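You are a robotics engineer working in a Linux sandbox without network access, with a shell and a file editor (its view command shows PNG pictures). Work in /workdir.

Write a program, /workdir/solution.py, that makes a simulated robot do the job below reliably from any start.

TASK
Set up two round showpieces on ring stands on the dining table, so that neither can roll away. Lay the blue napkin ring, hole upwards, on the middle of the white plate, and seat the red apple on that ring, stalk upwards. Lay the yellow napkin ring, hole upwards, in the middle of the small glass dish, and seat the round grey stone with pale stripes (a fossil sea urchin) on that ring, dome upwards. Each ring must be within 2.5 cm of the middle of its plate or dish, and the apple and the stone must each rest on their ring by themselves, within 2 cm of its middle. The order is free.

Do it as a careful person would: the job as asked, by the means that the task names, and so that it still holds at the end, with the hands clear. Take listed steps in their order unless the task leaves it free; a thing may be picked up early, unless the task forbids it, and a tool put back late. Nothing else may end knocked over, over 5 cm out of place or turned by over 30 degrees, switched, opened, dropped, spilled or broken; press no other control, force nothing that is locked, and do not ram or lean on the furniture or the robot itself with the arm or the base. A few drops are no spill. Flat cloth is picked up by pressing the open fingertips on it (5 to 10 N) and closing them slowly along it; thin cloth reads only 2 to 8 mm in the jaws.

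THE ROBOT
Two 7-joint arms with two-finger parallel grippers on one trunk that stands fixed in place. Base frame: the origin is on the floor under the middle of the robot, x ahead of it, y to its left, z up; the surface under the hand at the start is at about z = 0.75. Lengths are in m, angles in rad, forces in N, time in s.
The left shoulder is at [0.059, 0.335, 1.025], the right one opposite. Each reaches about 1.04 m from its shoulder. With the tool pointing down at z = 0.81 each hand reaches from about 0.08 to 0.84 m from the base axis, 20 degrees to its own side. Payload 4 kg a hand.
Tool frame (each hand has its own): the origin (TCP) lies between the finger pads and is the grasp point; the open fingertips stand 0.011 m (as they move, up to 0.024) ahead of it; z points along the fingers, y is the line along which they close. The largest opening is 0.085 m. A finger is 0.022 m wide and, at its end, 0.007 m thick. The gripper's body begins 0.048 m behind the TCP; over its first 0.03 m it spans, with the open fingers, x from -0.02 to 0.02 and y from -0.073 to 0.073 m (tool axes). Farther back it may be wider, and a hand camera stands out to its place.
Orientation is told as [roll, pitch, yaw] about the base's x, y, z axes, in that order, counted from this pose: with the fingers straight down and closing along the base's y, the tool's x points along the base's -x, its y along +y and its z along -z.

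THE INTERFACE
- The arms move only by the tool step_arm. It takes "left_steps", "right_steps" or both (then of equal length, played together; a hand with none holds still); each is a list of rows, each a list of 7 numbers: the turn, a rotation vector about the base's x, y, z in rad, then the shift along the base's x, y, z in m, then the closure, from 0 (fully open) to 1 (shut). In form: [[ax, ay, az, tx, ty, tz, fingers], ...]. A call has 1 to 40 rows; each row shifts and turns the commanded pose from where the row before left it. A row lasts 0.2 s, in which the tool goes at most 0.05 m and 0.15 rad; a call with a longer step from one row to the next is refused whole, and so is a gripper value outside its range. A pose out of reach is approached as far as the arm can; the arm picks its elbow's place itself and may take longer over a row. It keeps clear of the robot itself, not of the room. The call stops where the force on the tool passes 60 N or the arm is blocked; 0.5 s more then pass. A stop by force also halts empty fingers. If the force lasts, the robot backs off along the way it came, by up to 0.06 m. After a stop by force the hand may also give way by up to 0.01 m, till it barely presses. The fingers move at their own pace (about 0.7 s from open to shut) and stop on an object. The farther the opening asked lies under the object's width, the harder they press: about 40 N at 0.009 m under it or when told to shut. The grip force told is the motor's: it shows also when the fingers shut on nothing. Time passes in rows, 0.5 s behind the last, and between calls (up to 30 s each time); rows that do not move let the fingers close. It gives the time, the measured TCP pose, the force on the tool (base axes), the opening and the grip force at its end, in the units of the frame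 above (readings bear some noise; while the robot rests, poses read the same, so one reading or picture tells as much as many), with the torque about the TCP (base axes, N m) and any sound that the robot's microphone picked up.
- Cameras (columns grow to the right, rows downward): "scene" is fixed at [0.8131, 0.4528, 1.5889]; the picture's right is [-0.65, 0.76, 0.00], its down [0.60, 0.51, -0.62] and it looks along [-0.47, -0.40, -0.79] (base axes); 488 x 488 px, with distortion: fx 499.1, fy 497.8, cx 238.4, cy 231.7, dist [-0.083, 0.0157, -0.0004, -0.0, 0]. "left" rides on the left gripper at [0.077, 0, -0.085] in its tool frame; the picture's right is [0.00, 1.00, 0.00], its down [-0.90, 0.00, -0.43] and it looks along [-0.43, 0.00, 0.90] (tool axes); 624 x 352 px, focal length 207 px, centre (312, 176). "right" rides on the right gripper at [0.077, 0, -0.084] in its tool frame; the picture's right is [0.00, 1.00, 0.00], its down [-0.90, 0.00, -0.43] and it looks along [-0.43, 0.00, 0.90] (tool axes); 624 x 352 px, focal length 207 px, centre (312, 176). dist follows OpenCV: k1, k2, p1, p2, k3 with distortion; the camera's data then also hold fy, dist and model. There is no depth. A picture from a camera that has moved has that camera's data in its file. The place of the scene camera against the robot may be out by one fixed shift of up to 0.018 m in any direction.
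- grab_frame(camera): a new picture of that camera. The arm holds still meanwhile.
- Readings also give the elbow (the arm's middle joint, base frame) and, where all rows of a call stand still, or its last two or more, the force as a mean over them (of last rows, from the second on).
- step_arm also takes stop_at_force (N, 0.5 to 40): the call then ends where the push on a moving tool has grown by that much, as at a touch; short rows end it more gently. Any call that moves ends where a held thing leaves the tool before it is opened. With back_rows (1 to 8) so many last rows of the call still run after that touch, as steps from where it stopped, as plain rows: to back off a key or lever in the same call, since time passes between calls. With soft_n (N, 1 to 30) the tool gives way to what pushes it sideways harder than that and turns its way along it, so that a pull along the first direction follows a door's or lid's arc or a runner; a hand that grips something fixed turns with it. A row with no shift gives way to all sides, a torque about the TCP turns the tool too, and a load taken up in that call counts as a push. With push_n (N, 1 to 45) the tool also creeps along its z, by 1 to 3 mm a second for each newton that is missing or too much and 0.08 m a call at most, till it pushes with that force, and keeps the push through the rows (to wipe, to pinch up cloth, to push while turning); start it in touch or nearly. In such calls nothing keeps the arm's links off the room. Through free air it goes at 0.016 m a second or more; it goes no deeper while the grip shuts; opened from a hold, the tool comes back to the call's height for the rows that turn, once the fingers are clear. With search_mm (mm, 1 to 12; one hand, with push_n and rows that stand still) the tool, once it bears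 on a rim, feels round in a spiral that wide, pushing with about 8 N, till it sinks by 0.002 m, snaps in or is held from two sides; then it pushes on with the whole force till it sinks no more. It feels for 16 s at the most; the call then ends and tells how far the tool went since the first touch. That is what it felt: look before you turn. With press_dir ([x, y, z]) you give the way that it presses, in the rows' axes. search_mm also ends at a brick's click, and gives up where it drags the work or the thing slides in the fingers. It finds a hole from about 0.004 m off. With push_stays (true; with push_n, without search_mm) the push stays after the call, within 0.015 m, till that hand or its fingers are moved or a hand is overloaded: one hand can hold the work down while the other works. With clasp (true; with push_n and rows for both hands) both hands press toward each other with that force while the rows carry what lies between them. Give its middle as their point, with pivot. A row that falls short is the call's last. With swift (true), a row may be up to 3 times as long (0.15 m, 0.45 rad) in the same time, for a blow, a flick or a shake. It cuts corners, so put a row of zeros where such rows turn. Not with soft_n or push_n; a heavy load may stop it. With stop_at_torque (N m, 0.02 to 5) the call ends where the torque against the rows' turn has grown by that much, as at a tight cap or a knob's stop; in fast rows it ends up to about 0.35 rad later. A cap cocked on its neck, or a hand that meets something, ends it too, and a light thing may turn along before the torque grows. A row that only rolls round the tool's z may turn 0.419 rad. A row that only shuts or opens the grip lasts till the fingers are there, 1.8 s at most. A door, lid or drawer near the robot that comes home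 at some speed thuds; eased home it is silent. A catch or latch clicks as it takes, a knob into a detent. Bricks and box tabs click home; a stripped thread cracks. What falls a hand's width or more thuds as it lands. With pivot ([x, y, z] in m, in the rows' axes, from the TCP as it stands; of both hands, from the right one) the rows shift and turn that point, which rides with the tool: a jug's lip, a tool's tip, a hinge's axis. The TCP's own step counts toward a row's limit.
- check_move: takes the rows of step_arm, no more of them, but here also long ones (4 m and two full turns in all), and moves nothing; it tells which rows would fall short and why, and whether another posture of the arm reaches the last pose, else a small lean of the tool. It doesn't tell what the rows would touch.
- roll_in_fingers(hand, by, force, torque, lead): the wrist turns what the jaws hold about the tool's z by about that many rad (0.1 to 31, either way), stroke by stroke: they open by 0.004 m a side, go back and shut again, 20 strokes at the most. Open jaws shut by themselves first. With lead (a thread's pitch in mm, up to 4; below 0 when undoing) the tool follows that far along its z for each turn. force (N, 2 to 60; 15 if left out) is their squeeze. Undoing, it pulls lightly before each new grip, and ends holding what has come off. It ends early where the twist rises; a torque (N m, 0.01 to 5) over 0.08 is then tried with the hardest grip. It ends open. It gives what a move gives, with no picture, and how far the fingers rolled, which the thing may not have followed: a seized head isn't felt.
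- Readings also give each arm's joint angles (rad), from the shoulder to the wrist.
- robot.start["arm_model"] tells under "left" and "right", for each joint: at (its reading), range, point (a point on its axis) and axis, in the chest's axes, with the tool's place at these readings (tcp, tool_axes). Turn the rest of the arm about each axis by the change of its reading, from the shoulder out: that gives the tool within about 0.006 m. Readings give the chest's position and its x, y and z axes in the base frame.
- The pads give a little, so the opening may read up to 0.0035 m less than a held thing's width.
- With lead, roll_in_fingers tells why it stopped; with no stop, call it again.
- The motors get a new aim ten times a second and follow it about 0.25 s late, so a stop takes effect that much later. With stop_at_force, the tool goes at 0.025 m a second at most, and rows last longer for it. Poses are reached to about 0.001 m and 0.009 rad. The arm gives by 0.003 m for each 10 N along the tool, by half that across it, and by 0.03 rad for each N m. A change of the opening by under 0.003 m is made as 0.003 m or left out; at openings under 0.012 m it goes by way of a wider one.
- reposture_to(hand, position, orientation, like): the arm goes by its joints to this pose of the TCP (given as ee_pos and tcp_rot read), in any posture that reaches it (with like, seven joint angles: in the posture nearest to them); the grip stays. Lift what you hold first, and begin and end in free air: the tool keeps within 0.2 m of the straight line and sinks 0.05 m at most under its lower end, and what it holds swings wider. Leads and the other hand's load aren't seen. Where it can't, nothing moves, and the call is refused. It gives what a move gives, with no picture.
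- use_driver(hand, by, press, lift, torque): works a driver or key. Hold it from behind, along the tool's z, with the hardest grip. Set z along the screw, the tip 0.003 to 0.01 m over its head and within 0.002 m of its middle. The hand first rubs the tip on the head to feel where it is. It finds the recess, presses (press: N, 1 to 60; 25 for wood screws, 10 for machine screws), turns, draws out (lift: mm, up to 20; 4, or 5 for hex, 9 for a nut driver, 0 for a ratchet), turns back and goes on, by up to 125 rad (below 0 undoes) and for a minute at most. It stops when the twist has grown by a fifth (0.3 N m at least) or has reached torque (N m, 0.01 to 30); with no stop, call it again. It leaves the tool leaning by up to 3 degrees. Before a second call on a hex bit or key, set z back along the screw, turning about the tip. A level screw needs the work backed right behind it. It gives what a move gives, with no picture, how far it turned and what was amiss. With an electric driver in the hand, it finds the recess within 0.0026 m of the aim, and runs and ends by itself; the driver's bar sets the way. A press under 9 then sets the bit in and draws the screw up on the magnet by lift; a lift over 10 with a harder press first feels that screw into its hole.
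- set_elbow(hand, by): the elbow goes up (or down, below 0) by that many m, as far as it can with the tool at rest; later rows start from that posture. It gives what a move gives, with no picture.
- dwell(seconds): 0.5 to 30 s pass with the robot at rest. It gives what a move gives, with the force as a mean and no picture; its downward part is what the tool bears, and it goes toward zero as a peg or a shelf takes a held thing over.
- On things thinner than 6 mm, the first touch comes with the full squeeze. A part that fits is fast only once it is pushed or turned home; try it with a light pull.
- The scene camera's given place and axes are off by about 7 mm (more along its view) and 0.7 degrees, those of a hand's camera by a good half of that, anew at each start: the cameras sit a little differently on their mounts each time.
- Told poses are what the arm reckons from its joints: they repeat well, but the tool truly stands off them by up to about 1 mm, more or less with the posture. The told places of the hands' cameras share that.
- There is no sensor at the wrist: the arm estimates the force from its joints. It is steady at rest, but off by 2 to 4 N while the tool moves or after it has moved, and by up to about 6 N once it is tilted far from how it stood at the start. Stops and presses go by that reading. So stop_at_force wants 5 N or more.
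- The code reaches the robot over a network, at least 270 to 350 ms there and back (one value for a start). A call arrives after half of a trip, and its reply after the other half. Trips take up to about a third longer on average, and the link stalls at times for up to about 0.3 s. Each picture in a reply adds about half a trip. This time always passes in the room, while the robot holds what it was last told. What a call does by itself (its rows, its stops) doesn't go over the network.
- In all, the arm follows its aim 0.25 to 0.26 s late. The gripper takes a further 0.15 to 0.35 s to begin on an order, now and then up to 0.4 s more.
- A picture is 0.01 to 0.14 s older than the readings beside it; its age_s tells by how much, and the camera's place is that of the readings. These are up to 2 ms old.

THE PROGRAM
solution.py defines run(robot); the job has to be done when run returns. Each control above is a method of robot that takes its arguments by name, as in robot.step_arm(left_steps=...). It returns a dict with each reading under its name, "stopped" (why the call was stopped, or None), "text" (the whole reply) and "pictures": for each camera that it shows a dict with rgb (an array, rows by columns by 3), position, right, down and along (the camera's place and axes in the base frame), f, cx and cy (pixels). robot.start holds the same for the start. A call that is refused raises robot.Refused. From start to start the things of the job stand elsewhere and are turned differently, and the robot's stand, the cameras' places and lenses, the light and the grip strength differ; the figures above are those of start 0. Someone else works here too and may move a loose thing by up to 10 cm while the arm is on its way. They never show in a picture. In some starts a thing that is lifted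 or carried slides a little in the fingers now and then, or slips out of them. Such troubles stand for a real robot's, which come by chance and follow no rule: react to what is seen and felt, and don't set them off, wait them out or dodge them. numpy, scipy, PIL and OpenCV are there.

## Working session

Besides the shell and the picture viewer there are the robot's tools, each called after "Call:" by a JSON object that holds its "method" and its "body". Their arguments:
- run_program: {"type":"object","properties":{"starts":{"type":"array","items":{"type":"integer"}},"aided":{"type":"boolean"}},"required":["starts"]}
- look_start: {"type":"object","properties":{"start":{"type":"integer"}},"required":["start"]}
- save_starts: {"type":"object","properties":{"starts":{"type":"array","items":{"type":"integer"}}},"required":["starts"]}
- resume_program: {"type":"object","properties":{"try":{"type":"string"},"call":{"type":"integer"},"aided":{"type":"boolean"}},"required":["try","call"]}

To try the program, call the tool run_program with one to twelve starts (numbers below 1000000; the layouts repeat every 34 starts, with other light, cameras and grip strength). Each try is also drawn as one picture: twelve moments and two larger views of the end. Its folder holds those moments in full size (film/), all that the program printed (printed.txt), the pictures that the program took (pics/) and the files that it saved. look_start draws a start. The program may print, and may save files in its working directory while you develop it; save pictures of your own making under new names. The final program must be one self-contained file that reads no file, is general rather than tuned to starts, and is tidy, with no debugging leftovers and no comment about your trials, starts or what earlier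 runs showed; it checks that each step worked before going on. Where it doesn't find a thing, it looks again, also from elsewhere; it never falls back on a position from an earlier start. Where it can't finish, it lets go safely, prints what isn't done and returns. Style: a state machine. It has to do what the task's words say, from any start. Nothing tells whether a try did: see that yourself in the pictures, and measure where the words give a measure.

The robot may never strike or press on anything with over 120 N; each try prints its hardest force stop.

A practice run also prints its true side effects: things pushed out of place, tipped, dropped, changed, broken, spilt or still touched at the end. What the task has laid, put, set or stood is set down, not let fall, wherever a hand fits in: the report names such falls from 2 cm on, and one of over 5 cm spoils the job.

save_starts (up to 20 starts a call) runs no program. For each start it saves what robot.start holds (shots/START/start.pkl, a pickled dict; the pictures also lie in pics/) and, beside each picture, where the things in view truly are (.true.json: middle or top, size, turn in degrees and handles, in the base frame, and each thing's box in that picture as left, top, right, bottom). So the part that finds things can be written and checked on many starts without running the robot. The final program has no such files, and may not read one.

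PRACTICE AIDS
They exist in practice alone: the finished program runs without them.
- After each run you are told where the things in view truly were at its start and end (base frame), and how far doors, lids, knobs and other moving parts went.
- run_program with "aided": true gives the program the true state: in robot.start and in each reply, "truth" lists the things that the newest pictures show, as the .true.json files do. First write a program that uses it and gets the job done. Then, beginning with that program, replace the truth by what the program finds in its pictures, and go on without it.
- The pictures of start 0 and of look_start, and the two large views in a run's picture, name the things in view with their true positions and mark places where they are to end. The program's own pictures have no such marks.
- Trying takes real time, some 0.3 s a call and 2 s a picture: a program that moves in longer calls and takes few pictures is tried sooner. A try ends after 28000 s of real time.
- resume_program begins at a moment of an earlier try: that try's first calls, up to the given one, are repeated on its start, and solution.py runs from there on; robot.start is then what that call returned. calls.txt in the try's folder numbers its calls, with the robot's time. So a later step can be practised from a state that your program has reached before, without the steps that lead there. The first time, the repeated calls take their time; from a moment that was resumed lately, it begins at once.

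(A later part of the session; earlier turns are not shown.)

```bash
cd /workdir; cat src/p2_world.py src/p3_hand.py
```

```text
# ---------------------------------------------------------------- the table

HANDLE_SIDES = lathe(mm((62, 0)))


class World:
    """What was last seen of each thing, and the room that this leaves."""

    def __init__(self):
        self.things = {}
        self.held = None
        self.fallen = set()     # things that slipped out of the fingers, and have not been set down since
        self.lost_at = {}       # where each thing was when it last went missing
        self.handle = HANDLE_SIDES[::4]     # where the mug's handle may be, from the mug's middle
        self.spots = np.empty((0, 3))   # where a thing may be set aside

    def solid(self, name):
        seen = self.things[name]
        return seen.centre + lathe(SHAPES[name].body, seen.axis, 24)

    def standing(self, *kinds):
        return {name: seen for name, seen in self.things.items()
                if name != self.held and SHAPES[name].kind in kinds}

    def sits_on(self, name, other):
        """Whether this is a piece that is borne by that ring."""
        upper, lower = self.things[name], self.things[other]
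        return (SHAPES[name].kind == "piece" and SHAPES[other].kind == "ring" and not lower.tipped
                and gap(upper.centre, lower.centre) < 0.018
                and upper.centre[2] - lower.centre[2] > SHAPES[name].half_height)

    def covered(self, ring):
        """Whether a piece sits on this ring."""
        return any(self.sits_on(piece, ring) for piece in self.standing("piece"))

    def in_place(self, name):
        """Whether the thing stands in the middle of its base, whichever way up."""
        base = GOALS[name]
        return (name in self.things and name != self.held and self.placed(base)
                and gap(self.things[name].centre, self.things[base].centre) < CENTRED
                and (base in BOWLS or self.sits_on(name, base)))

    def placed(self, name):
        """Whether the thing was set down and seen to stand upright in its place, and its base likewise."""
        seen = self.things.get(name)
        if name not in GOALS:
            return seen is not None
        return self.in_place(name) and seen.checked and not seen.tipped and name not in self.fallen

    def blocker(self, name):
        """A thing of the job that sits on this one or takes up the place that it is to go to."""
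        base = GOALS[name]
        for other in GOALS:
            if other not in self.things or other in (name, base):
                continue
            room = gap(self.things[other].centre, self.things[base].centre) - SHAPES[other].radius
            if room < SHAPES[name].radius + 0.005 or name in self.things and self.sits_on(other, name):
                return other
        return None

    def ready_for(self, name):
        return self.placed(GOALS[name]) and not self.blocker(name)

    def props(self, name):
        """The upright rings that a tipped piece leans against."""
        seen, reach = self.things[name], SHAPES[name].radius + RING[:, 0].max() + 0.005
        return [ring for ring, prop in self.standing("ring").items()
                if ring in GOALS and SHAPES[name].kind == "piece" and seen.tipped and not prop.tipped
                and gap(seen.centre, prop.centre) < reach and not self.covered(ring)]

    def rest_height(self, name, centres, axis):
        """How high the thing's middle is when it rests at each of these places."""
        body = lathe(SHAPES[name].body, axis, 16)
        ground = np.full((len(centres), len(body)), TABLE)
        for other, seen in self.standing("vessel", "ring").items():
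            offset = gap(centres, seen.centre)
            if other in BOWLS and SHAPES[name].kind != "vessel":
                inside = offset < SHAPES[other].radius
                surface = TABLE + np.interp(gap(centres[inside, None] + body, seen.centre), *BOWLS[other].T)
                ground[inside] = np.maximum(ground[inside], surface)
            elif SHAPES[other].kind == "ring" and SHAPES[name].kind == "piece" and not seen.tipped:
                over = offset < SHAPES[other].radius + 0.6 * SHAPES[name].radius
                ground[over] = self.solid(other)[:, 2].max()
        return (ground - body[:, 2]).max(1)

    def skyline(self, points, margin, skip=None):
        """The height of whatever stands within a margin of each point, as seen from above."""
        height = np.full(points.shape[:-1], TABLE)
        for name, seen in self.things.items():
            if name in (skip, self.held):
                continue
            solid, offset = self.solid(name), gap(points, seen.centre) - margin
            over = offset < gap(solid, seen.centre).max()
            if name == "mug":
                over |= gap(points[..., None, :], seen.centre + self.handle).min(-1) < 0.022 + margin
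            top = TABLE + np.interp(offset + 2 * margin, *BOWLS[name].T) if name in BOWLS else solid[:, 2].max()
            height = np.maximum(height, np.where(over, top, TABLE))
        return height

    def headroom(self, points, margin=0.012):
        """How far the points have to rise to clear everything by a margin; a missing thing may be anywhere."""
        unseen = max(2 * shape.half_height * (name not in self.things) for name, shape in SHAPES.items())
        return (np.maximum(self.skyline(points, margin), TABLE + unseen) + margin - points[..., 2]).max()

    def finders(self, views, name):
        in_front = [other for other in (*FRONT_TO_BACK[:FRONT_TO_BACK.index(name)], self.held) if other in self.things]
        return [Finder(view, name, view.without(map(self.solid, in_front))) for view in views]

    def note(self, name, seen):
        if seen:
            self.things[name] = seen
        elif name in self.things:
            self.lost_at[name] = self.things.pop(name).centre

    def observe(self, views, names, closely=None):
        """Check these things against new pictures, one of them from close by."""
        for name in names:
            known = self.things.get(name)
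            if name != self.held and not (known and SHAPES[name].kind == "ring" and self.covered(name)):
                finders = self.finders(views, name)
                self.note(name, self.confirm(finders, known, name == closely) if known
                          else self.search(finders, self.lost_at.get(name)))

    def inspect(self, views, name):
        """Settle how a thing lies, from views from several sides."""
        known = self.things[name]
        finders = [finder for finder in self.finders(views, name) if finder.showing(known.centre) > 0.7]
        seen = orient(finders, orient(finders, known)) if finders else None
        self.note(name, replace(seen, checked=True) if seen and seen.score > SHAPES[name].least - 0.12 else None)

    def confirm(self, finders, known, closely):
        """The sighting that holds now: the old one, a better one, one elsewhere, or None."""
        plain = [finder for finder in finders
                 if finder.view.exact and finder.showing(known.centre, known.axis) > 0.6]
        if not plain:   # its place is hidden, so only seeing it somewhere else tells anything
            elsewhere = self.search(finders, None) if finders[0].name in GOALS else None
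            moved = elsewhere and elsewhere.score > 0.7 and gap(elsewhere.centre, known.centre) > 0.035
            return elsewhere if moved else known
        judge = closely and not known.checked
        seen = max((self.locate(finder, known, judge) for finder in plain), key=lambda s: s.score)
        seen = replace(seen, checked=known.checked or (judge and not seen.tipped))
        inspected = seen.checked and seen.tipped    # several views have shown it, which outweighs a poor one
        if seen.score < (0.4 if inspected else 0.7):
            elsewhere = self.search(finders, known.centre if seen.score < 0.5 else None)
            if elsewhere and elsewhere.score > seen.score + 0.1 and gap(elsewhere.centre, known.centre) < NEARBY:
                return elsewhere
        if seen.score < plain[0].shape.least - 0.12:
            return known if inspected else None
        moved = gap(seen.centre, known.centre) > 0.03 * seen.distance
        return seen if closely or moved or seen.distance < known.distance + 0.03 else known

    def search(self, finders, lost_at):
        """The place that the pictures agree on best, or None. A thing that was lost may have tipped over."""
        name, shape, found = finders[0].name, finders[0].shape, []
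        rivals = [(seen.centre, 0.75 * (shape.radius + SHAPES[other].radius))
                  for other, seen in self.standing(shape.kind).items() if other != name]
        for fell_at in [None, lost_at] if name in GOALS and lost_at is not None else [None]:
            for finder in finders:
                for centre in finder.candidates(fell_at):
                    seen = self.locate(finder, Sighting(centre, UP), judge=fell_at is not None)
                    if (seen.score > shape.least and finder.showing(seen.centre, seen.axis) > 0.5
                            and all(gap(seen.centre, rival) > room for rival, room in rivals)):
                        found.append(seen)
            if any(seen.score > 0.68 for seen in found):
                break

        def support(seen):
            return seen.score + sum(max(0, finder.fit(seen.centre, seen.axis, 0.025).score - 0.4)
                                    for finder in finders if finder.showing(seen.centre, seen.axis) > 0.4)

        best = max(found, key=support, default=None)
        alike = [seen for seen in found if gap(seen.centre, best.centre) < 0.06]
        return max(alike, key=lambda seen: seen.score - seen.distance, default=None)

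    def locate(self, finder, guess, judge=False):
        """Fit near a guess, if need be with a new axis, and slide along the line of sight to where it rests."""
        seen = finder.fit(guess.centre, guess.axis, 0.01, 0.015)
        if judge:
            seen = orient([finder], guess if finder.name == "stone" else seen)
        ray = seen.centre - finder.view.position
        rises = TABLE + np.arange(0.01, 0.08, 0.0005) - seen.centre[2]
        centres = seen.centre + rises[:, None] * ray / ray[2]
        if guess.checked and guess.tipped:
            heights = np.full(len(centres), guess.centre[2])
        else:
            heights = self.rest_height(finder.name, centres, seen.axis)
        best = np.argmin(np.abs(heights - centres[:, 2]) + 0.2 * np.abs(rises))
        resting = finder.fit(np.append(centres[best, :2], heights[best]), seen.axis, 0.003)
        propped = seen.score > resting.score + 0.12 and seen.distance < 0.27 and seen.centre[2] > TABLE + 0.01
        return seen if propped else resting

    def find_handle(self, views):
        """Note on which side the mug's handle stands out; on every side, if it does not show."""
        if "mug" in self.things:
            signs = sum(Finder(view, "mug", view.clear).handle(self.things["mug"].centre) for view in views)
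            self.handle = HANDLE_SIDES[[np.argmax(signs)]] if signs.max() > 0.4 else HANDLE_SIDES[::4]

    def map_spots(self, views):
        """Note the places among the things that lie well within the edges of the table."""
        even = np.any([view.even() for view in views if view.exact], 0)
        among = np.zeros_like(even)
        for name, seen in self.things.items():
            offset = gap(CELLS, seen.centre)
            among |= offset < 0.2
            if name in GOALS:
                even |= offset < SHAPES[name].radius + 0.02
        room = CELL * cv2.distanceTransform(np.pad(even, 1).astype(np.uint8), cv2.DIST_L2, 5)[1:-1, 1:-1]
        self.spots = CELLS[::20, ::20][(among & (room > 0.075))[::20, ::20]]

    def free_spots(self, name):
        """The noted places that have room for this thing now."""
        return self.spots[self.skyline(self.spots, SHAPES[name].radius + 0.04, name) <= TABLE]


# ---------------------------------------------------------------- the hands

OPEN = 0.085
TRAVEL = 0.895      # height of the TCP at which an empty hand clears all that stands on the table
WRIST = 0.31        # from the TCP back to the wrist
WRIST_RANGE = (0.275, 0.713)    # from the shoulder
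LEVEL_TOOL = np.diag([-1, 1, -1])   # the tool's axes at roll, pitch and yaw zero
MIRROR = np.array([1, -1, 1])
# Edges of an open finger that its own camera sees, in the tool frame.
FINGER_EDGES = mm(((11, 50, -25), (11, 50, 7)), ((11, 44.1, -25), (11, 44.1, 7)),
                  ((11, 45, -27), (11, 49, -27)), ((11, 45, 8.5), (11, 49, 8.5)),
                  ((-11, 43, -22), (-11, 43, 6)), ((-9, 43, 10), (9, 43, 10)),
                  ((11, 36.7, -41), (11, 26.7, -53)), ((11, 7, -49.5), (11, 14, -49.5)))
# The gripper's body, its camera and the wrist, in the tool frame.
HOUSING = np.vstack([lathe(mm((42, -80), (42, -115), (46, -150), (47, -200), (47, -250)), UP, 12),
                     lattice(mm(-60), mm(-20, 20), mm(-85, -130)),
                     lattice(mm(70, 92, 115), mm(-25, 25), mm(-85, -135)),
                     lattice(mm(60, 100), mm(-47, 47), mm(-145, -185))])


class Trouble(Exception):
    """A step did not work out."""


@dataclass(frozen=True, eq=False)
class Pose:
    """Fingers down and leaning towards the heading, with the camera on that side."""
    position: np.ndarray
    heading: float
    lean: float

    @property
    def axes(self):
        ahead, lean = level(self.heading), np.asarray(self.lean)[..., None]
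        x = np.cos(lean) * ahead + np.sin(lean) * UP
        z = np.sin(lean) * ahead - np.cos(lean) * UP
        return np.stack([x, np.cross(z, x), z], -1)

    def carried(self, points):
        """Points of the tool frame in the base frame."""
        return self.position[..., None, :] + points @ np.swapaxes(self.axes, -1, -2)

    def shifted(self, shift):
        return replace(self, position=self.position + shift)

    def at_height(self, z):
        return self.shifted((z - self.position[2]) * UP)

    def way_to(self, other, count):
        return [Pose(*(a + (b - a) * share for a, b in zip(vars(self).values(), vars(other).values())))
                for share in np.linspace(0, 1, count + 1)[1:]]


def fingertip(width):
    """How far the fingertips stand ahead of the TCP at an opening."""
    return np.interp(width, mm(16, 42.5, 60, 77, 85), mm(24.1, 22.2, 19.1, 14.3, 11))


def finger_parts(width):
    """Convex point sets of the pads, their links and the palm, in the tool frame."""
    inner, tip = width / 2, fingertip(width)
    pad = lattice(mm(-11, 0, 11), inner + mm(0, 7.5), tip + mm(0, -19, -38))
    knuckle = lattice(mm(-12, 12), inner + mm(2, 18), tip + mm(-38, -48))
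    root = lattice(mm(-18, 18), mm(18, 73), mm(-62, -75))
    palm = lattice(mm(-12, 12), mm(-30, 0, 30), mm(-49, -70))
    link = np.linspace(knuckle, root, 4).reshape(-1, 3)
    return [pad, pad * MIRROR, link, link * MIRROR, palm]


def hand_points(width):
    return np.vstack([*finger_parts(width), HOUSING])


def camera_shift(views):
    """How far a hand's camera sits off its told place, from views of its open fingers."""
    edges = np.concatenate([FINGER_EDGES, FINGER_EDGES * MIRROR])
    lines = [np.linspace(a, b, max(4, int(np.linalg.norm(b - a) / 0.003))) for a, b in edges]
    points = np.vstack(lines)
    tangents = np.vstack([np.gradient(line, axis=0) for line in lines])
    shift, span = np.zeros(3), mm(12, 12, 20)
    for count in (21, 9, 9):
        shifts = shift + lattice(*[np.linspace(-1, 1, count)] * 3) * span
        score = 0
        for view in views:
            along = unit(view.project(points + tangents) - view.project(points))
            pixels = view.project(points - (shifts @ view.axes.T)[:, None])
            score = score + view.edge(pixels, along[:, ::-1] * [1, -1]).mean(1)
        shift, span = shifts[np.argmax(score)], span * 3 / (count - 1)
    return views[0].axes @ shift


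class Hand:
    """One arm with its gripper and its camera."""

    def __init__(self, robot, name):
        self.robot, self.name = robot, name
        model = robot.start["arm_model"][name]
        self.shoulder = np.add(robot.start["chest position"], model["point"][1])
        self.side = np.sign(self.shoulder[1])
        self.home = Pose(np.array([0.55, 0.28 * self.side, 1.0]), 0.0, np.radians(25))
        self.aside = Pose(np.array([0.45, 0.50 * self.side, 1.05]), 0.4 * self.side, np.radians(15))
        self.home_joints = None
        self.opening = OPEN
        self.gripping = False
        # The hand starts half a turn from heading 0, on the side that its last joint stands on.
        self.read(robot.start, np.pi * np.sign(model["at"][6] * model["axis"][6][2]))
        picture = robot.start["pictures"][name]
        self.camera_place = self.axes.T @ (picture["position"] - self.pose.position)
        self.camera_axes = self.axes.T @ View.told_axes(picture)

    def read(self, reply, rough_heading):
        turn = Rotation.from_euler("xyz", reply[f"{self.name}_tcp_rot"])
        self.axes = turn.as_matrix() @ LEVEL_TOOL
        heading = np.arctan2(self.axes[0, 1], -self.axes[1, 1])
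        heading += 2 * np.pi * np.round((rough_heading - heading) / (2 * np.pi))
        self.pose = Pose(np.array(reply[f"{self.name}_ee_pos"]), heading, np.arcsin(self.axes[2, 0]))
        self.width = reply[f"{self.name}_gripper_width"]
        self.squeeze = reply[f"{self.name}_gripper_force"]
        self.joints = np.array(reply[f"{self.name}_joint angles"])

    def bearing(self, point):
        return np.arctan2(*(point - self.shoulder)[1::-1])

    def picture(self):
        return self.robot.grab_frame(camera=self.name)["pictures"][self.name]

    def calibrate(self):
        pictures = self.robot.start["pictures"][self.name], self.picture()
        self.camera_place += camera_shift([View(p, self.camera_place, self.camera_axes) for p in pictures])

    def view(self):
        position = self.pose.position
        view = View(self.picture(), position + self.axes @ self.camera_place, self.axes @ self.camera_axes)
        view.clear = view.without(position + part @ self.axes.T for part in finger_parts(self.width))
        return view

    def rows(self, poses):
        """Rows that lead from where the hand stands through these poses."""
        closure = float(np.clip(1 - self.opening / OPEN, 0, 1))
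        rows, position, axes = [], self.pose.position, self.axes
        for pose in poses:
            turn = Rotation.from_matrix(pose.axes @ axes.T).as_rotvec()
            rows.append([*turn.tolist(), *(pose.position - position).tolist(), closure])
            position, axes = pose.position, pose.axes
        return rows

    def can_pass(self, *poses):
        way = [step for a, b in zip((self.pose, *poses), poses) for step in a.way_to(b, 4)]
        return "would fall short" not in self.robot.check_move(**{f"{self.name}_steps": self.rows(way)})["text"]

    def step(self, poses, **options):
        """Run through the poses in one call; tell whether it was stopped."""
        reply = self.robot.step_arm(**{f"{self.name}_steps": self.rows(poses)}, **options)
        self.read(reply, (self.pose.heading + poses[-1].heading) / 2)
        if self.gripping and self.squeeze < 5:
            self.gripping = False
            raise Trouble("nothing is left between the fingers")
        return reply["stopped"] is not None

    def reach(self, target, stride, **options):
        """Go straight to a pose; tell whether it was stopped on the way."""
        turn = np.hypot(target.heading - self.pose.heading, target.lean - self.pose.lean)
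        count = int(max(np.linalg.norm(target.position - self.pose.position) / stride, turn / 0.12)) + 1
        way = self.pose.way_to(target, count)
        return any(self.step(way[first:first + 40], **options) for first in range(0, count, 40))

    def move(self, target, stride=0.03, **options):
        for _ in range(2):
            stopped = self.reach(target, stride, **options)
            if np.linalg.norm(target.position - self.pose.position) < 0.004:
                return
            if stopped:
                break
        raise Trouble(f"the {self.name} hand did not get through")

    def rise(self, height=TRAVEL):
        if self.pose.position[2] < height - 0.004:
            self.move(self.pose.at_height(height), 0.02)

    def park(self, pose):
        if np.linalg.norm(self.pose.position - pose.position) > 0.01:
            self.rise()
            self.opening = OPEN
            self.move(pose)

    def go_home(self):
        """Park over the table, in the posture that the arm first had there."""
        self.park(self.home)
        if self.home_joints is None:
            self.home_joints = self.joints
        elif self.twist() > 0.8:
            turn = Rotation.from_matrix(self.home.axes @ LEVEL_TOOL).as_euler("xyz")
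            self.read(self.robot.reposture_to(hand=self.name, position=self.home.position.tolist(),
                                              orientation=turn.tolist(), like=self.home_joints.tolist()), 0.0)

    def twist(self):
        """How far the upper arm, the forearm and the wrist are wound from their home posture."""
        return np.linalg.norm((self.joints - self.home_joints)[[2, 4, 5]])

    def set_fingers(self, opening):
        self.opening, self.gripping = opening, False
        self.step([self.pose])
```

```bash
cd /workdir; cat src/p4_plan.py src/p5_job.py
```

```text
# ---------------------------------------------------------------- planning

TURNS = np.radians(np.arange(-120, 121, 12))    # headings, from the shoulder's bearing
LEANS = np.radians(np.arange(-35, 56, 5))
MAX_CROSSING = 0.22     # how far a hand may go to the other hand's side


def wide(name):
    """The opening with which the fingers pass round a thing."""
    return min(OPEN, 2 * SHAPES[name].radius + 0.016)


def grip_position(name, seen, pose):
    """Where the TCP has to be, as the tool is turned in `pose`, to grip a thing by its waist."""
    shape, axes = SHAPES[name], pose.axes
    width = 2 * shape.radius
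    position = seen.centre + shape.waist * seen.axis - (fingertip(width) - shape.bite) * axes[..., 2]
    # Over a low waist the pads must stay off the ground, and so grip with their lowest corner.
    lowest = replace(pose, position=position).carried(finger_parts(width)[0])[..., 2].min(-1)
    ground = seen.centre[2] + lathe(shape.body, seen.axis)[:, 2].min()
    lift = np.maximum(ground + 0.002 - lowest, 0)[..., None]
    return position + lift * (UP + np.tan(pose.lean)[..., None] * level(pose.heading))


class Stances:
    """All the ways in which a hand could stand at a thing, and what speaks against each."""

    def __init__(self, world, hand, name, seen):
        self.all = Pose(None, *np.meshgrid(hand.bearing(seen.centre) + TURNS, LEANS, indexing="ij"))
        self.all = replace(self.all, position=grip_position(name, seen, self.all))
        crossing = max(0, -hand.side * seen.centre[1])
        self.cost = 0.6 * TURNS[:, None] ** 2 + 2 * (LEANS - np.radians(12)) ** 2
        self.cost += 3 * crossing if crossing < MAX_CROSSING else np.inf

        wrist = self.all.position - WRIST * self.all.axes[..., 2] - hand.shoulder
        for rise in (0, TRAVEL - self.all.position[..., 2:]):
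            stretch = np.linalg.norm(wrist + rise * UP, axis=-1)
            self.cost += 0.3 * ramp(stretch, WRIST_RANGE[1] - 0.02, WRIST_RANGE[1])
            self.cost[(stretch < WRIST_RANGE[0]) | (stretch > WRIST_RANGE[1])] = np.inf

        points = self.all.carried(hand_points(wide(name)))
        for margin, weight in ((0.001, 30), (0.006, 4), (0.014, 1.5)):
            skyline = world.skyline(points, margin, name)
            depth = np.where(skyline > TABLE, skyline + margin / 2, TABLE) - points[..., 2]
            self.cost += weight * np.sqrt(ramp(depth, 0, 0.01).sum(-1))

    def pose(self, turn, lean):
        return Pose(*(values[turn, lean] for values in vars(self.all).values()))


@dataclass(eq=False)
class Errand:
    """One thing to be picked up and set down, on its base or else on a spot of the table."""
    name: str
    base: str
    spot: np.ndarray
    hand: Hand
    pick: Pose
    place: Pose
    cost: float
    source: np.ndarray = None   # where the thing stood, once it is held
    offset: np.ndarray = None   # its middle and axis in the tool frame
    axis: np.ndarray = None
    passes: int = 0


def standing_at(world, name, spot, axis=UP):
    return Sighting(np.append(spot[:2], world.rest_height(name, spot[None], axis)), axis)


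def tilt_cost(name, axes_in_tool, on_base):
    """What speaks against setting a held thing down at each lean, for the tilt that it then has."""
    ups = Pose(None, np.zeros_like(LEANS), LEANS).axes[:, 2]
    cosine = axes_in_tool @ ups.T
    left = np.arccos(np.clip(np.abs(cosine) if SHAPES[name].kind == "ring" else cosine, -1, 1))
    return np.where(left < 0.2, 40 * left ** 2, np.inf) if on_base else 20 * left


def errands(world, hands, name, base, failed):
    """Ways to bring a thing onto its base, or else onto a free spot; ways like failed ones cost more."""
    seen, choices = world.things[name], []
    failed = [earlier for earlier in failed if earlier.name == name]
    goal = world.things.get(GOALS[name], seen).centre
    if base or (name == "stone" and tilt(seen.axis) > 2.5):
        spots, detours = [goal], [0]    # turned halfway over, the stone stays on its side only in its ring
    else:
        spots = world.free_spots(name)
        detours = 2 * gap(spots, seen.centre) + 4 * gap(spots, goal)
        detours += sum(gap(spots, earlier.spot) < 0.07 for earlier in failed if not earlier.base)
    for hand in hands:
        picks = Stances(world, hand, name, seen)
        axes_in_tool = seen.axis @ picks.all.axes
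        pick_cost = picks.cost + 30 * axes_in_tool[..., 1] ** 2 + 2 * gap(hand.pose.position, seen.centre)
        for earlier in failed:
            if earlier.hand is hand:
                pick_cost += 2 * ramp(np.abs(picks.all.heading - earlier.pick.heading), 0.4, 0)
        tilts = tilt_cost(name, axes_in_tool, base is not None)
        for index in np.argsort(detours)[:16]:
            places = Stances(world, hand, name, standing_at(world, name, spots[index]))
            if seen.tipped:     # it may need a further turn there, beginning with the opposite lean
                places.cost += np.minimum(places.cost[:, ::-1], 3)
            cost = pick_cost[..., None] + tilts + places.cost.min(0) + detours[index]
            for turn, lean, last in zip(*np.unravel_index(np.argsort(cost, axis=None)[:12], cost.shape)):
                place = places.pose(np.argmin(places.cost[:, last]), last)
                pick = picks.pose(turn, lean)
                choices.append(Errand(name, base, spots[index], hand, pick, place, cost[turn, lean, last]))
    return [errand for errand in choices if errand.cost < np.inf]


# ---------------------------------------------------------------- the state machine

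NEEDED = [name for name in SHAPES if name in BOWLS or name in GOALS]
MAX_GOES = 25       # at each thing
MAX_PASSES = 5      # over its place, for each pick
MAX_TROUBLES = 20
MAX_STEPS = 400
# Further places to look from, for the left hand: x, y, heading and lean in degrees.
LOOKOUTS = ((0.45, 0.10, -30, 15), (0.72, 0.14, -15, 40), (0.42, 0.50, 20, 10), (0.72, 0.45, 10, 40))
# Places to look at one thing from: how far beyond it and to its left, and the lean in degrees.
ROUND = ((-0.03, 0, 25), (0.10, 0, 5), (-0.03, 0.18, 25), (-0.15, 0, 30), (-0.03, -0.18, 25))


class State(Enum):
    SURVEY = auto()
    SEARCH = auto()
    CHOOSE = auto()
    INSPECT = auto()
    APPROACH = auto()
    GRASP = auto()
    CARRY = auto()
    SET_DOWN = auto()
    RELEASE = auto()
    RECOVER = auto()
    REVIEW = auto()
    GIVE_UP = auto()
    DONE = auto()


class Job:
    """Each state is a method that does one step, checks it and names the next state."""

    def __init__(self, robot):
        self.robot = robot
        self.hands = [Hand(robot, "left"), Hand(robot, "right")]
        self.world = World()
        self.errand = None
        self.subject = None     # the thing that is being dealt with
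        self.goes = Counter()
        self.failed = []        # errands that did not work out
        self.troubles = 0
        self.unfound = set()    # things that a whole search did not turn up
        self.reviewed = False   # nothing has been touched since the last look at the whole table

    def run(self):
        methods = {
            State.SURVEY: self.survey,
            State.SEARCH: self.search,
            State.CHOOSE: self.choose,
            State.INSPECT: self.inspect,
            State.APPROACH: self.approach,
            State.GRASP: self.grasp,
            State.CARRY: self.carry,
            State.SET_DOWN: self.set_down,
            State.RELEASE: self.release,
            State.RECOVER: self.recover,
            State.REVIEW: self.review,
            State.GIVE_UP: self.give_up,
        }
        state, steps = State.SURVEY, 0
        while state is not State.DONE:
            steps += 1
            if steps > MAX_STEPS or self.troubles >= MAX_TROUBLES:
                state = State.GIVE_UP
            try:
                state = methods[state]()
            except (Trouble, self.robot.Refused) as trouble:
                print(f"{state.name}: {trouble}")
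                self.troubles += 1
                state = State.RECOVER
        self.report()

    def report(self):
        for name, base in GOALS.items():
            if self.world.placed(name):
                print(f"Done: the {name} stands on the {base}.")
            else:
                lost = [thing for thing in (name, base) if thing not in self.world.things]
                reason = f" The {lost[0]} was not found." if lost else ""
                print(f"Not done: the {name} does not stand as it should on the {base}.{reason}")

    # ------------------------------------------------------------ states

    def survey(self):
        """Bring both cameras over the table, calibrate them and find the things."""
        self.go_home()
        for hand in self.hands:
            hand.calibrate()
        self.world.map_spots(self.look_at_table())
        return State.CHOOSE

    def search(self):
        """Look for missing things, from more and more places."""
        world = self.world
        self.look_at_table()
        for name in self.missing() & set(world.lost_at):
            for view in self.views_round(world.lost_at[name]):
                world.observe([view], [name])
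                if name in world.things:
                    break
        for hand in self.hands:
            for x, y, heading, lean in LOOKOUTS:
                pose = Pose(np.array([x, y * hand.side, 0.97]), np.radians(heading) * hand.side, np.radians(lean))
                if self.missing() and self.visit(hand, pose):
                    world.observe([hand.view(), self.scene()], SHAPES)
        self.unfound |= self.missing()
        return State.CHOOSE

    def choose(self):
        """Plan the first step that is still to do."""
        self.errand = None
        if self.missing():
            return State.SEARCH
        world = self.world
        for name, base in GOALS.items():
            if world.placed(name) or not world.placed(base):
                continue
            blocker = None if name in world.things and world.things[name].tipped else world.blocker(name)
            name = self.subject = blocker or name
            seen = world.things.get(name)
            self.goes[name] += 1
            if seen is None or self.goes[name] > MAX_GOES:
                continue
            if not seen.checked and (seen.tipped or world.in_place(name)):
                return State.INSPECT
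            direct = None if blocker or seen.tipped else self.plan(self.hands, [name], base)
            self.errand = direct or self.plan(self.hands, [name, *world.props(name)], None)
            if self.errand:
                return State.APPROACH
        return State.DONE if self.reviewed else State.REVIEW

    def inspect(self):
        """Look from several sides at a thing that has fallen or does not seem to stand upright."""
        views = list(self.views_round(self.world.things[self.subject].centre))
        self.world.inspect(views, self.subject)
        return State.CHOOSE

    def approach(self):
        """Go down round the thing in stages, as long as each look finds it where it was."""
        errand, hand = self.errand, self.errand.hand
        hand.rise()
        hand.opening = wide(errand.name)
        hand.move(errand.pick.at_height(TRAVEL))
        if not self.still_there(NEEDED, 0.012):
            return State.CHOOSE
        tips = errand.pick.carried(finger_parts(hand.width)[0])[:, 2].min()
        top = self.world.solid(errand.name)[:, 2].max()
        hand.move(errand.pick.shifted((top + 0.015 - tips) * UP), 0.02)
        if not self.still_there([errand.name], 0.004):
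            return State.CHOOSE
        hand.move(errand.pick, 0.005, stop_at_force=10)
        if errand.base and not self.still_there([errand.name], 0.004):
            hand.rise()
            return State.CHOOSE
        return State.GRASP

    def grasp(self):
        """Close the fingers and make sure that the thing sits well between them."""
        errand, hand, world = self.errand, self.errand.hand, self.world
        self.reviewed = False
        shape, seen = SHAPES[errand.name], world.things[errand.name]
        width = 2 * shape.radius
        thinnest = 2 * shape.half_height if seen.tipped else width  # the pads may turn a tipped thing flat to them
        hand.set_fingers(thinnest - 0.014)
        if hand.squeeze < 8 or not thinnest - 0.008 < hand.width < width + 0.008:
            raise Trouble(f"the fingers missed the {errand.name}")
        errand.source = seen.centre
        errand.offset = hand.axes.T @ (seen.centre - hand.pose.position)
        errand.axis = hand.axes.T @ seen.axis
        if hand.width < width - 0.008:
            errand.axis = unit(errand.axis * [0, 1, 0])
        if self.look_in_hand(hand.view()) > 0.007:
            raise Trouble(f"the {errand.name} is gripped off its middle")
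        world.held, hand.gripping = errand.name, True
        return State.CARRY

    def carry(self):
        """Bring the thing over its place, and check that this is still where it was."""
        errand = self.errand
        errand.passes += 1
        if errand.passes > MAX_PASSES:
            raise Trouble(f"the {errand.name} does not come to the middle of its place")
        place = self.resting_pose()
        self.convey(place)
        return State.SET_DOWN if gap(self.look_at_place(), place.position) < 0.012 else State.CARRY

    def set_down(self):
        """Lower the thing until it is borne, and check that it is then where it should be."""
        hand, place = self.errand.hand, self.resting_pose()
        hand.move(place.shifted(0.010 * UP), 0.01)
        self.touch_down(place)
        return State.RELEASE if gap(self.look_at_place(), hand.pose.position) < 0.005 else State.CARRY

    def release(self):
        """Let go, draw the hand straight up, and see how the thing stands by itself."""
        hand = self.errand.hand
        self.let_go()
        self.world.fallen.discard(self.errand.name)
        self.world.observe([hand.view()], NEEDED, closely=self.errand.name)
        return State.CHOOSE

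    def recover(self):
        """Put back what is still held; with empty fingers, back off and look for the thing afresh."""
        errand, world = self.errand, self.world
        if errand is None:
            return State.SURVEY
        self.failed.append(errand)
        if errand.hand.gripping and errand.place is not errand.pick:
            self.errand = replace(errand, base=None, spot=errand.source, place=errand.pick, passes=0)
            return State.CARRY
        if errand.hand.gripping:
            self.lower_here()
            return State.RELEASE
        world.note(errand.name, None)
        if world.held:
            world.fallen.add(errand.name)
            world.lost_at[errand.name] = errand.hand.pose.position
        self.let_go()
        world.observe([errand.hand.view()], NEEDED)
        return State.CHOOSE

    def review(self):
        """With both hands out of the way, check the whole table once more."""
        self.look_at_table()
        self.reviewed = True
        return State.CHOOSE

    def give_up(self):
        """Put down what is held and take the hands away, as far as that still works."""
        steps = [self.lower_here, self.let_go] if self.errand else []
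        for step in (*steps, self.look_at_table):
            try:
                step()
            except (Trouble, self.robot.Refused) as trouble:
                print(f"GIVE_UP: {trouble}")
        return State.DONE

    # ------------------------------------------------------------ planning and making room

    def plan(self, hands, names, base):
        """The best errand with one of these things that one of these hands can go through, or None."""
        choices = [errand for name in names for errand in errands(self.world, hands, name, base, self.failed)]
        for errand in sorted(choices, key=lambda errand: errand.cost)[:40]:
            self.make_way(errand.hand)
            pick, place = errand.pick, errand.place
            if errand.hand.can_pass(pick.at_height(TRAVEL), pick, pick.shifted(0.05 * UP),
                                    place.shifted(0.05 * UP), place, place.at_height(TRAVEL)):
                return errand
        return None

    def make_way(self, hand):
        """Take the other arm aside, and unwind this one if it needs it."""
        for other in self.hands:
            if other is not hand:
                other.park(other.aside)
        if hand.twist() > 1.6:
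            hand.go_home()

    def go_home(self):
        """Park both hands over the table, first the one that is further towards the other's side."""
        for hand in sorted(self.hands, key=lambda hand: hand.side * hand.pose.position[1]):
            hand.go_home()

    def visit(self, hand, pose):
        """Take an empty hand to a pose to look from, if it can get there."""
        self.make_way(hand)
        hand.opening = OPEN
        hand.rise()
        reachable = hand.can_pass(pose)
        if reachable:
            hand.move(pose)
        return reachable

    # ------------------------------------------------------------ looking

    def missing(self):
        self.unfound -= set(self.world.things)
        return set(SHAPES) - set(self.world.things) - self.unfound

    def scene(self):
        return View(self.robot.grab_frame(camera="scene")["pictures"]["scene"])

    def look_at_table(self):
        self.go_home()
        views = [*(hand.view() for hand in self.hands), self.scene()]
        self.world.observe(views, SHAPES)
        self.world.find_handle(views)
        return views

    def views_round(self, centre):
        """Views of a place from close by and from several sides, taken one by one."""
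        hand = min(self.hands, key=lambda hand: gap(hand.shoulder, centre))
        bearing = hand.bearing(centre)
        for beyond, left, lean in ROUND:
            position = centre + beyond * level(bearing) + left * level(bearing + np.pi / 2)
            if self.visit(hand, Pose(position, bearing, np.radians(lean)).at_height(TRAVEL)):
                yield hand.view()

    def still_there(self, names, tolerance):
        """Look with the working hand; if the thing to pick has hardly changed, aim at it afresh."""
        errand, world = self.errand, self.world
        before = world.things[errand.name]
        world.observe([errand.hand.view()], names, closely=errand.name)
        seen = world.things.get(errand.name)
        if seen is None or not seen.checked or gap(seen.centre, before.centre) > tolerance:
            return False
        if errand.base and (world.placed(errand.name) or not world.ready_for(errand.name)):
            return False
        errand.pick = replace(errand.pick, position=grip_position(errand.name, seen, errand.pick))
        return True

    def look_in_hand(self, view):
        """Measure how the thing sits in the fingers; tell how far it has shifted across the pads."""
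        errand, hand = self.errand, self.errand.hand
        seen = Sighting(hand.pose.position + hand.axes @ errand.offset, hand.axes @ errand.axis)
        if errand.base:     # for a thing that is only set aside, the reckoned place is good enough
            seen = Finder(view, errand.name, view.clear).fit(seen.centre, seen.axis, 0.01, 0.012, pull=12)
            if seen.score < 0.2:
                raise Trouble(f"the {errand.name} does not show between the fingers")
        before, errand.offset = errand.offset, hand.axes.T @ (seen.centre - hand.pose.position)
        self.world.things[errand.name] = seen
        return abs(errand.offset[0] - before[0])

    def look_at_place(self):
        """Check the held thing and its base; tell where the hand has to be to set it down."""
        errand, world = self.errand, self.world
        view = errand.hand.view()
        self.look_in_hand(view)
        world.observe([view], NEEDED)
        if errand.base and not world.ready_for(errand.name):
            raise Trouble(f"the {errand.base} is not ready for the {errand.name}")
        return self.resting_pose().position

    # ------------------------------------------------------------ moving a held thing

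    def resting_pose(self):
        """The pose of the hand in which the held thing rests where it is to go."""
        errand, world = self.errand, self.world
        spot = world.things[errand.base].centre if errand.base else errand.spot
        axes = errand.place.axes
        resting = standing_at(world, errand.name, spot, axes @ errand.axis)
        return replace(errand.place, position=resting.centre - axes @ errand.offset)

    def convey(self, target):
        """Carry the held thing over a pose, no higher than the things on the way demand."""
        errand, hand = self.errand, self.errand.hand
        load = errand.offset + lathe(SHAPES[errand.name].body, errand.axis, 12)
        points = np.vstack([hand_points(hand.width), load])
        height = target.position[2] + 0.015
        start = hand.pose.at_height(height)
        way = [start, *start.way_to(target.at_height(height), 30)]
        height += max(0, self.world.headroom(np.array([pose.carried(points) for pose in way])))
        if abs(height - hand.pose.position[2]) > 0.004:
            hand.move(hand.pose.at_height(height), 0.015)
        hand.move(target.at_height(height), 0.02)

    def touch_down(self, place):
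        """Go down slowly until the hand feels the thing being borne at about this pose."""
        hand = self.errand.hand
        for _ in range(3):
            if not hand.reach(place.shifted(-0.016 * UP), 0.001, stop_at_force=5):
                self.world.note(self.errand.base, None)
                raise Trouble(f"nothing bears the {self.errand.name}")
            if hand.pose.position[2] < place.position[2] + 0.005:
                return
        if hand.pose.position[2] > place.position[2] + 0.012:
            raise Trouble(f"something is in the way of the {self.errand.name}")

    def lower_here(self):
        """Lower what is held onto whatever lies beneath it."""
        hand = self.errand.hand
        if hand.gripping:
            hand.reach(hand.pose.at_height(TABLE + 0.015), 0.002, stop_at_force=6)

    def let_go(self):
        hand = self.errand.hand
        self.world.held = None
        hand.set_fingers(max(hand.width, wide(self.errand.name)))
        hand.rise(min(TRAVEL, hand.pose.position[2] + 0.02))
        hand.rise()


def run(robot):
    Job(robot).run()
```

```bash
cd /workdir; ls dev runs | head -150; cat dev/replay.py dev/t_margin.py dev/t_ghost.py; head -30 dev/t_bal.py; cat dev/tail.py
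```

```text
dev:
a.png
aided.py
b.png
calib_truth.py
cols.py
crops.py
data.py
drops.py
ed.py
fing.py
fing2.py
fing3.py
glob.pkl
heights.py
hookblind.py
hookdrop.py
lib.py
m1.png
m2.png
m3.png
mk.py
mont.py
moved.py
prof.py
replay.py
showlog.py
stalk.pkl
summ.py
t_a.py
t_a2.py
t_aprof.py
t_bal.py
t_bal2.py
t_bal3.py
t_bal4.py
t_bal5.py
t_bal6.py
t_bias.py
t_c.py
t_cost.py
t_find.py
t_floor.py
t_ghost.py
t_glob.py
t_glob2.py
t_h.py
t_h2.py
t_inhand.py
t_insp.py
t_inv.py
t_lie.py
t_margin.py
t_mask.py
t_mug.py
t_mug2.py
t_o.py
t_plan.py
t_pole.py
t_pole2.py
t_pole3.py
t_pole4.py
t_pole5.py
t_pole6.py
t_s.py
t_s2.py
t_show.py
t_sprof.py
t_srch.py
t_stalk.py
t_stripe.py
t_tip.py
t_tip2.py
t_tip3.py
t_tip4.py
t_tip5.py
t_tip6.py
t_vprof.py
t_vsc.py
t_vsc2.py
t_world.py
t_x.py
tail.py
trace.py
true_corr.pkl
v0.py
x1.py
x2.py

runs:
002_start0
003_start0
003_start12
004_start1
004_start10
004_start11
004_start13
004_start2
004_start3
004_start4
004_start5
004_start6
004_start7
004_start8
004_start9
005_start16
005_start2
006_start16
006_start2
007_start16
007_start2
008_start0
008_start12
009_start0
010_start0
010_start12
010_start46
010_start9
011_start0
011_start1
011_start12
011_start2
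011_start3
011_start4
011_start5
011_start6
011_start7
011_start9
012_start10
012_start11
012_start13
012_start14
012_start15
012_start8
013_start10
013_start11
013_start13
013_start8
014_start13
014_start14
014_start15
014_start16
015_start13
015_start17
015_start18
015_start19
016_start34
016_start35
016_start36
016_start37
from data import *
def lview(e):
    if e['cam']=='scene': return S.View(e['pic'])
    return view(e,e['mount'])
def world(e):
    W=S.World(); W.things={k:S.Sighting(*v) for k,v in e['things'].items()}; W.held=e['held']; return W
def show(W): return ' | '.join('%s %s s%.2f t%.0f'%(k[:3],v.centre.round(3),v.score,np.degrees(S.tilt(v.axis))) for k,v in W.things.items())
if __name__=='__main__':
    L=pickle.load(open('/workdir/runs/'+sys.argv[1]+'/log.pkl','rb'))
    ids=[int(i) for i in sys.argv[2].split(',')]
    W=world(L[ids[0]]); print(show(W))
    for k in S.GOALS:
        if k not in W.things: W.lost_at[k]=np.array([e for e in L[:ids[0]+1] if 'recover' in e['tag']][-1]['reading'][[e for e in L[:ids[0]+1] if 'recover' in e['tag']][-1]['cam']+'_ee_pos'])
    W.observe([lview(L[i]) for i in ids],S.SHAPES,closely=(sys.argv[3:] or [None])[0]); print(show(W))
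    print({k:W.placed(k) for k in S.GOALS})
from replay import *
import glob,re
TN={'apple':'apple','stone':'fossil sea urchin','dish':'glass dish','plate':'dinner plate','mug':'chequered mug'}
seenk=set(); res={n:[] for n in S.SHAPES}
for d in sorted(glob.glob('/workdir/runs/01[1-9]_*'))[::-1]:
    k=int(d.split('start')[1])
    if k in seenk or k%2!=int(sys.argv[1]): continue
    try: L=pickle.load(open(d+'/log.pkl','rb'))
    except Exception: continue
    if 'mount' not in L[5]: continue
    seenk.add(k); V=[lview(L[i]) for i in (5,6,7)]; W=S.World(); T=[t for e in L[:8] for t in e['truth'] or []]
    for n in S.SHAPES:
        F=W.finders(V,n); shape=S.SHAPES[n]; best=W.search(F,None)
        tr=[np.array(t['centre']) for t in T if t['name']==TN.get(n,'napkin ring')]
        ok=best is not None and min(S.gap(best.centre,t) for t in tr)<(0.028 if n=='mug' else 0.008)
        rivals=[(s.centre,0.75*(shape.radius+S.SHAPES[o].radius)) for o,s in W.standing(shape.kind).items()]
        sup=lambda s: s.score+sum(max(0,f.fit(s.centre,s.axis,0.025).score-0.4) for f in F if f.showing(s.centre)>0.4)
        gh=[0]
        for f in F:
            for c in f.candidates():
                s=W.locate(f,S.Sighting(c,S.UP))
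                if s.score>shape.least-0.05 and f.showing(s.centre)>0.5 and all(S.gap(s.centre,r)>q for r,q in rivals) and S.gap(s.centre,best.centre)>0.07: gh.append(sup(s))
        res[n].append((round(sup(best)-max(gh),2),k,round(float(best.distance),2)) if ok else (-9,k,best.distance,min(S.gap(best.centre,t) for t in tr))); W.note(n,best)
for n,r in res.items(): print(n,len(r),[(float(x[0]),)+x[1:] for x in sorted(r)[:3]],'far',sum(len(x)>2 and x[2]>0.7 for x in r))
from t_bal3 import *
L=pickle.load(open('/workdir/runs/018_start44/log.pkl','rb'))
GH=[]
for ids in (range(91,95),range(99,103),range(160,164)):
    e=L[ids[0]]; W=world(e); vs=[lview(L[i]) for i in ids]
    for v,f in zip(vs,W.finders(vs,'stone')): v.clear=f.clear
    GH.append((vs,e['things']['stone']))
for ids,c,a in ((range(66,71),[0.630,0.106,0.769],[-0.65,-0.28,-0.71]),(range(149,154),[0.62,0.121,0.769],[0.22,-0.61,-0.76]),(range(206,211),[0.618,0.125,0.768],[-0.09,0.22,-0.97])):
    e=L[ids[0]]; W=world(e); vs=[lview(L[i]) for i in ids]
    for v,f in zip(vs,W.finders(vs,'stone')): v.clear=f.clear
    D.append((vs,np.array(c),S.unit(np.array(a)))); G.append(e['things']['stone'][0])
def ghosts(M):
    out=[]
    for vs,k in GH:
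        F=[M.Finder(v,'stone',v.clear) for v in vs]; s=M.orient(F,M.orient(F,M.Sighting(k[0],k[1]))); out.append('%.2f'%s.score)
    return ' '.join(out)
def reals(M): return ' '.join('%.2f'%M.meet([M.Finder(v,'stone',v.clear) for v in vs],c,a,0.005).score for vs,c,a in D)
if __name__=='__main__':
    for subs in ([],[('* sample(self.clear, pixels) * facing','* sample(self.clear, pixels) * facing * (1 - sample(self.view.vivid, pixels))')],
      [('rise = shade - np.maximum(np.roll(shade, 4, -1), np.roll(shade, -4, -1))','l,r=np.roll(shade, 4, -1), np.roll(shade, -4, -1); rise = shade - np.maximum(l,r)-0.3*abs(l-r)')],
      [('return (rise.reshape(len(centres), -1, 12).sum(1) / (facing.reshape(-1, 12).sum(0) + 2)).max(-1)','return (rise.reshape(len(centres), -1, 12).sum(1) / (facing.reshape(-1, 12).sum(0) + 2)).max(-1)*ramp((sample(self.view.vivid, pixels)*facing).sum(-1)/(facing.sum()+1e-6),0.45,0.1)')]):
        M=variant(*subs); print(ghosts(M),'|',reals(M),flush=True)
from t_insp import *
import re
def ax(t,a): t,a=np.radians([t,a]); return np.array([np.sin(t)*np.cos(a),np.sin(t)*np.sin(a),np.cos(t)])
SETS=[('013_start13',(58,59,60,61),[-0.0599,0.6178,0.7841]),('013_start13',(69,70,71,72),[-0.7988,0.4195,0.4313]),('013_start13',(74,75,76,77),[-0.7988,0.4195,0.4313]),
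 ('013_start8',(88,89,90,91,92),[-0.1255,0.712,0.6908]),('013_start8',(105,106,107,108),[-0.1097,-0.9507,-0.2902]),
 ('012_start8',(82,83,86,90),ax(100,-177)),('012_start11',(76,77,80),ax(119,-145)),('012_start13',(96,97,98),ax(180,0))]
D=[]
for name,ids,a in SETS:
    L=pickle.load(open('/workdir/runs/%s/log.pkl'%name,'rb')); t=[t for t in L[ids[0]]['truth'] if 'fossil' in t['name']][0]
    D.append(([lview(L[i]) for i in ids],np.array(t['centre']),S.unit(np.array(a))))
src=mk.source()
def variant(*subs):
    s=src
    for a,b in subs: assert a in s,a; s=s.replace(a,b)
    import types; m=types.ModuleType('v'); sys.modules['v']=m; exec(compile(s,'v','exec'),m.__dict__); return m
AX=np.vstack([S.cone(S.UP,[a],int(1+16*np.sin(np.radians(a)))) for a in np.arange(0,181,22.5)])
def margins(M):
    out=[]
    for views,c,a in D:
        F=[M.Finder(v,'stone',v.clear) for v in views]
        true=M.meet(F,c,a,0.005).score
        wrong=M.best_axis(F,c,[x for x in AX if x@a<0.7],0.012)
        wrong=M.best_axis(F,wrong.centre,[wrong.axis,*M.cone(wrong.axis,[10],8)],0.004)
        out.append('%.2f/%.2f'%(true,wrong.score))
    return ' '.join(out)
if __name__=='__main__':
  for subs in ([],[('rise / 0.15','rise / 0.08')],[('rise / 0.15','rise / 0.08'),('1.1 * facing','0.8 * facing')],[('rise / 0.15','rise / 0.08'),('1.1 * facing','0.9 * facing'),('0.1, 0.7)\n        if not facing','0.2, 0.9)\n        if not facing'),('rough, 12, 3','rough, 9, 2')],
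             [('rise / 0.15','rise / 0.05'),('1.1 * facing','0.9 * facing'),('rough, 12, 3','rough, 9, 2')]):
    print(margins(variant(*subs)),[b for a,b in subs],flush=True)


# ======================= development wrapper =======================
import builtins, pickle, time, traceback
_OUT = open('out.txt', 'w'); _LOG = []; _J = {}
def dbg(*a): builtins.print(*a, file=_OUT, flush=True)
def print(*a): builtins.print(*a); dbg('PRINT', *a)
np.set_printoptions(suppress=True, precision=4, linewidth=250)
class Proxy:
    def __init__(s, r):
        s.r = r; s.start = r.start; s.Refused = r.Refused; s.reading = {k: v for k, v in r.start.items() if k != 'pictures'}; s.checks = 0
        for c in ('scene', 'left', 'right'): _LOG.append(dict(tag='start', cam=c, pic=r.start['pictures'][c], reading=s.reading, truth=r.start.get('truth'), things={}))
    def step_arm(s, **k):
        h = 'left' if 'left_steps' in k else 'right'
        if 'hook' in _J: k = _J['hook'](h, k)
        r = s.reading = s.r.step_arm(**k); rows = np.array(k[h + '_steps']); p = _J['job'].hands[h == 'right'].pose.position
        dbg('   %5.1f %s n%d' % (r['time_s'], h[0], len(rows)), np.array(r[h + '_ee_pos']), 'err', np.round(1000 * (r[h + '_ee_pos'] - p - rows[:, 3:6].sum(0)), 1), 'F', r[h + '_contact_force'], 'w', r[h + '_gripper_width'], r[h + '_gripper_force'], (r['stopped'] or '')[:110], *[l[:150] for l in r['text'].split('\n') if not l.startswith(('time', 'left', 'right', 'chest', 'stopped'))])
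        return r
    def reposture_to(s, **k):
        j0 = s.reading[k['hand'] + '_joint angles']; r = s.reading = s.r.reposture_to(**k); dbg('PRINT reposture', k['hand'], j0, r[k['hand'] + '_joint angles'], r['stopped']); return r
    def check_move(s, **k):
        r = s.r.check_move(**k)
        if 'would fall short' in r['text']: dbg('   check:', r['text'][:120].replace('\n', ' '))
        return r
    def grab_frame(s, camera):
        r = s.r.grab_frame(camera=camera); j = _J['job']
        _LOG.append(dict(tag='%d %s %s' % (len(_LOG), _J['state'], j.errand.name.split()[0] if j.errand else ''), cam=camera, pic=r['pictures'][camera], reading=s.reading, truth=r.get('truth'),
                         things={k: (v.centre, v.axis, v.score, v.distance, v.checked) for k, v in j.world.things.items()}, held=j.world.held, mount={h.name: (h.camera_place.copy(), h.camera_axes) for h in j.hands}))
        return r
_TN = {'apple': 'apple', 'stone': 'fossil sea urchin', 'dish': 'glass dish', 'plate': 'dinner plate', 'mug': 'chequered mug'}
def _desc(n, v):
    if v is None: return n + ':GONE'
    t = [t for e in _LOG[-3:][::-1] for t in e['truth'] or [] if t['name'] == _TN.get(n, 'napkin ring') and (e is _LOG[-1] or _J['state'] in ('survey', 'review', 'search'))]
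    t = min(t, key=lambda t: np.linalg.norm(t['centre'] - v.centre), default=None)
    return '%s:%s s%.2f t%.0f' % (n.split()[0], np.round(v.centre, 3), v.score, np.degrees(tilt(v.axis))) + (' e%s/%s' % (np.round(1000 * (v.centre - t['centre'])).astype(int), t['tilt']) if t and n != 'mug' else '')
def _wrap():
    for st in State:
        n = st.name.lower()
        if hasattr(Job, n):
            def f(self, _f=getattr(Job, n), _n=n):
                _J['state'] = _n; dbg(_n.upper()); r = _f(self)
                if _n == 'choose' and r is State.APPROACH:
                    e = self.errand; dbg('  plan', e.name, '->', e.base or e.spot, e.hand.name, 'pick', np.degrees([e.pick.heading, e.pick.lean]).round(), 'place', np.degrees([e.place.heading, e.place.lean]).round())
                return r
            setattr(Job, n, f)
    ob = World.observe
    def observe(self, views, names, closely=None):
        old = dict(self.things); t = time.process_time(); ob(self, views, names, closely)
        dbg('  #%d obs %.1fs' % (len(_LOG) - 1, time.process_time() - t), ' | '.join(_desc(n, self.things.get(n)) for n in SHAPES if self.things.get(n) is not old.get(n)))
    World.observe = observe
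    ins = World.inspect
    def inspect(self, views, name):
        t = time.process_time(); ins(self, views, name); s = self.things.get(name)
        dbg('PRINT  #%d inspected n%d %.1fs' % (len(_LOG) - 1, len(views), time.process_time() - t), _desc(name, s), s and np.round(s.axis, 2))
    World.inspect = inspect
    li = Job.look_in_hand
    def look_in_hand(self, view):
        r = li(self, view); dbg('  #%d in hand' % (len(_LOG) - 1), np.round(self.errand.offset * 1000, 1), _desc(self.errand.name, self.world.things[self.errand.name])); return r
    Job.look_in_hand = look_in_hand
_wrap()
def run(robot):
    _J['state'] = ''; j = _J['job'] = Job(Proxy(robot))
    if 'setup' in globals(): setup(j)
    try: j.run()
    except Exception: print(traceback.format_exc())
    finally: pickle.dump(_LOG, open('log.pkl', 'wb'))
```

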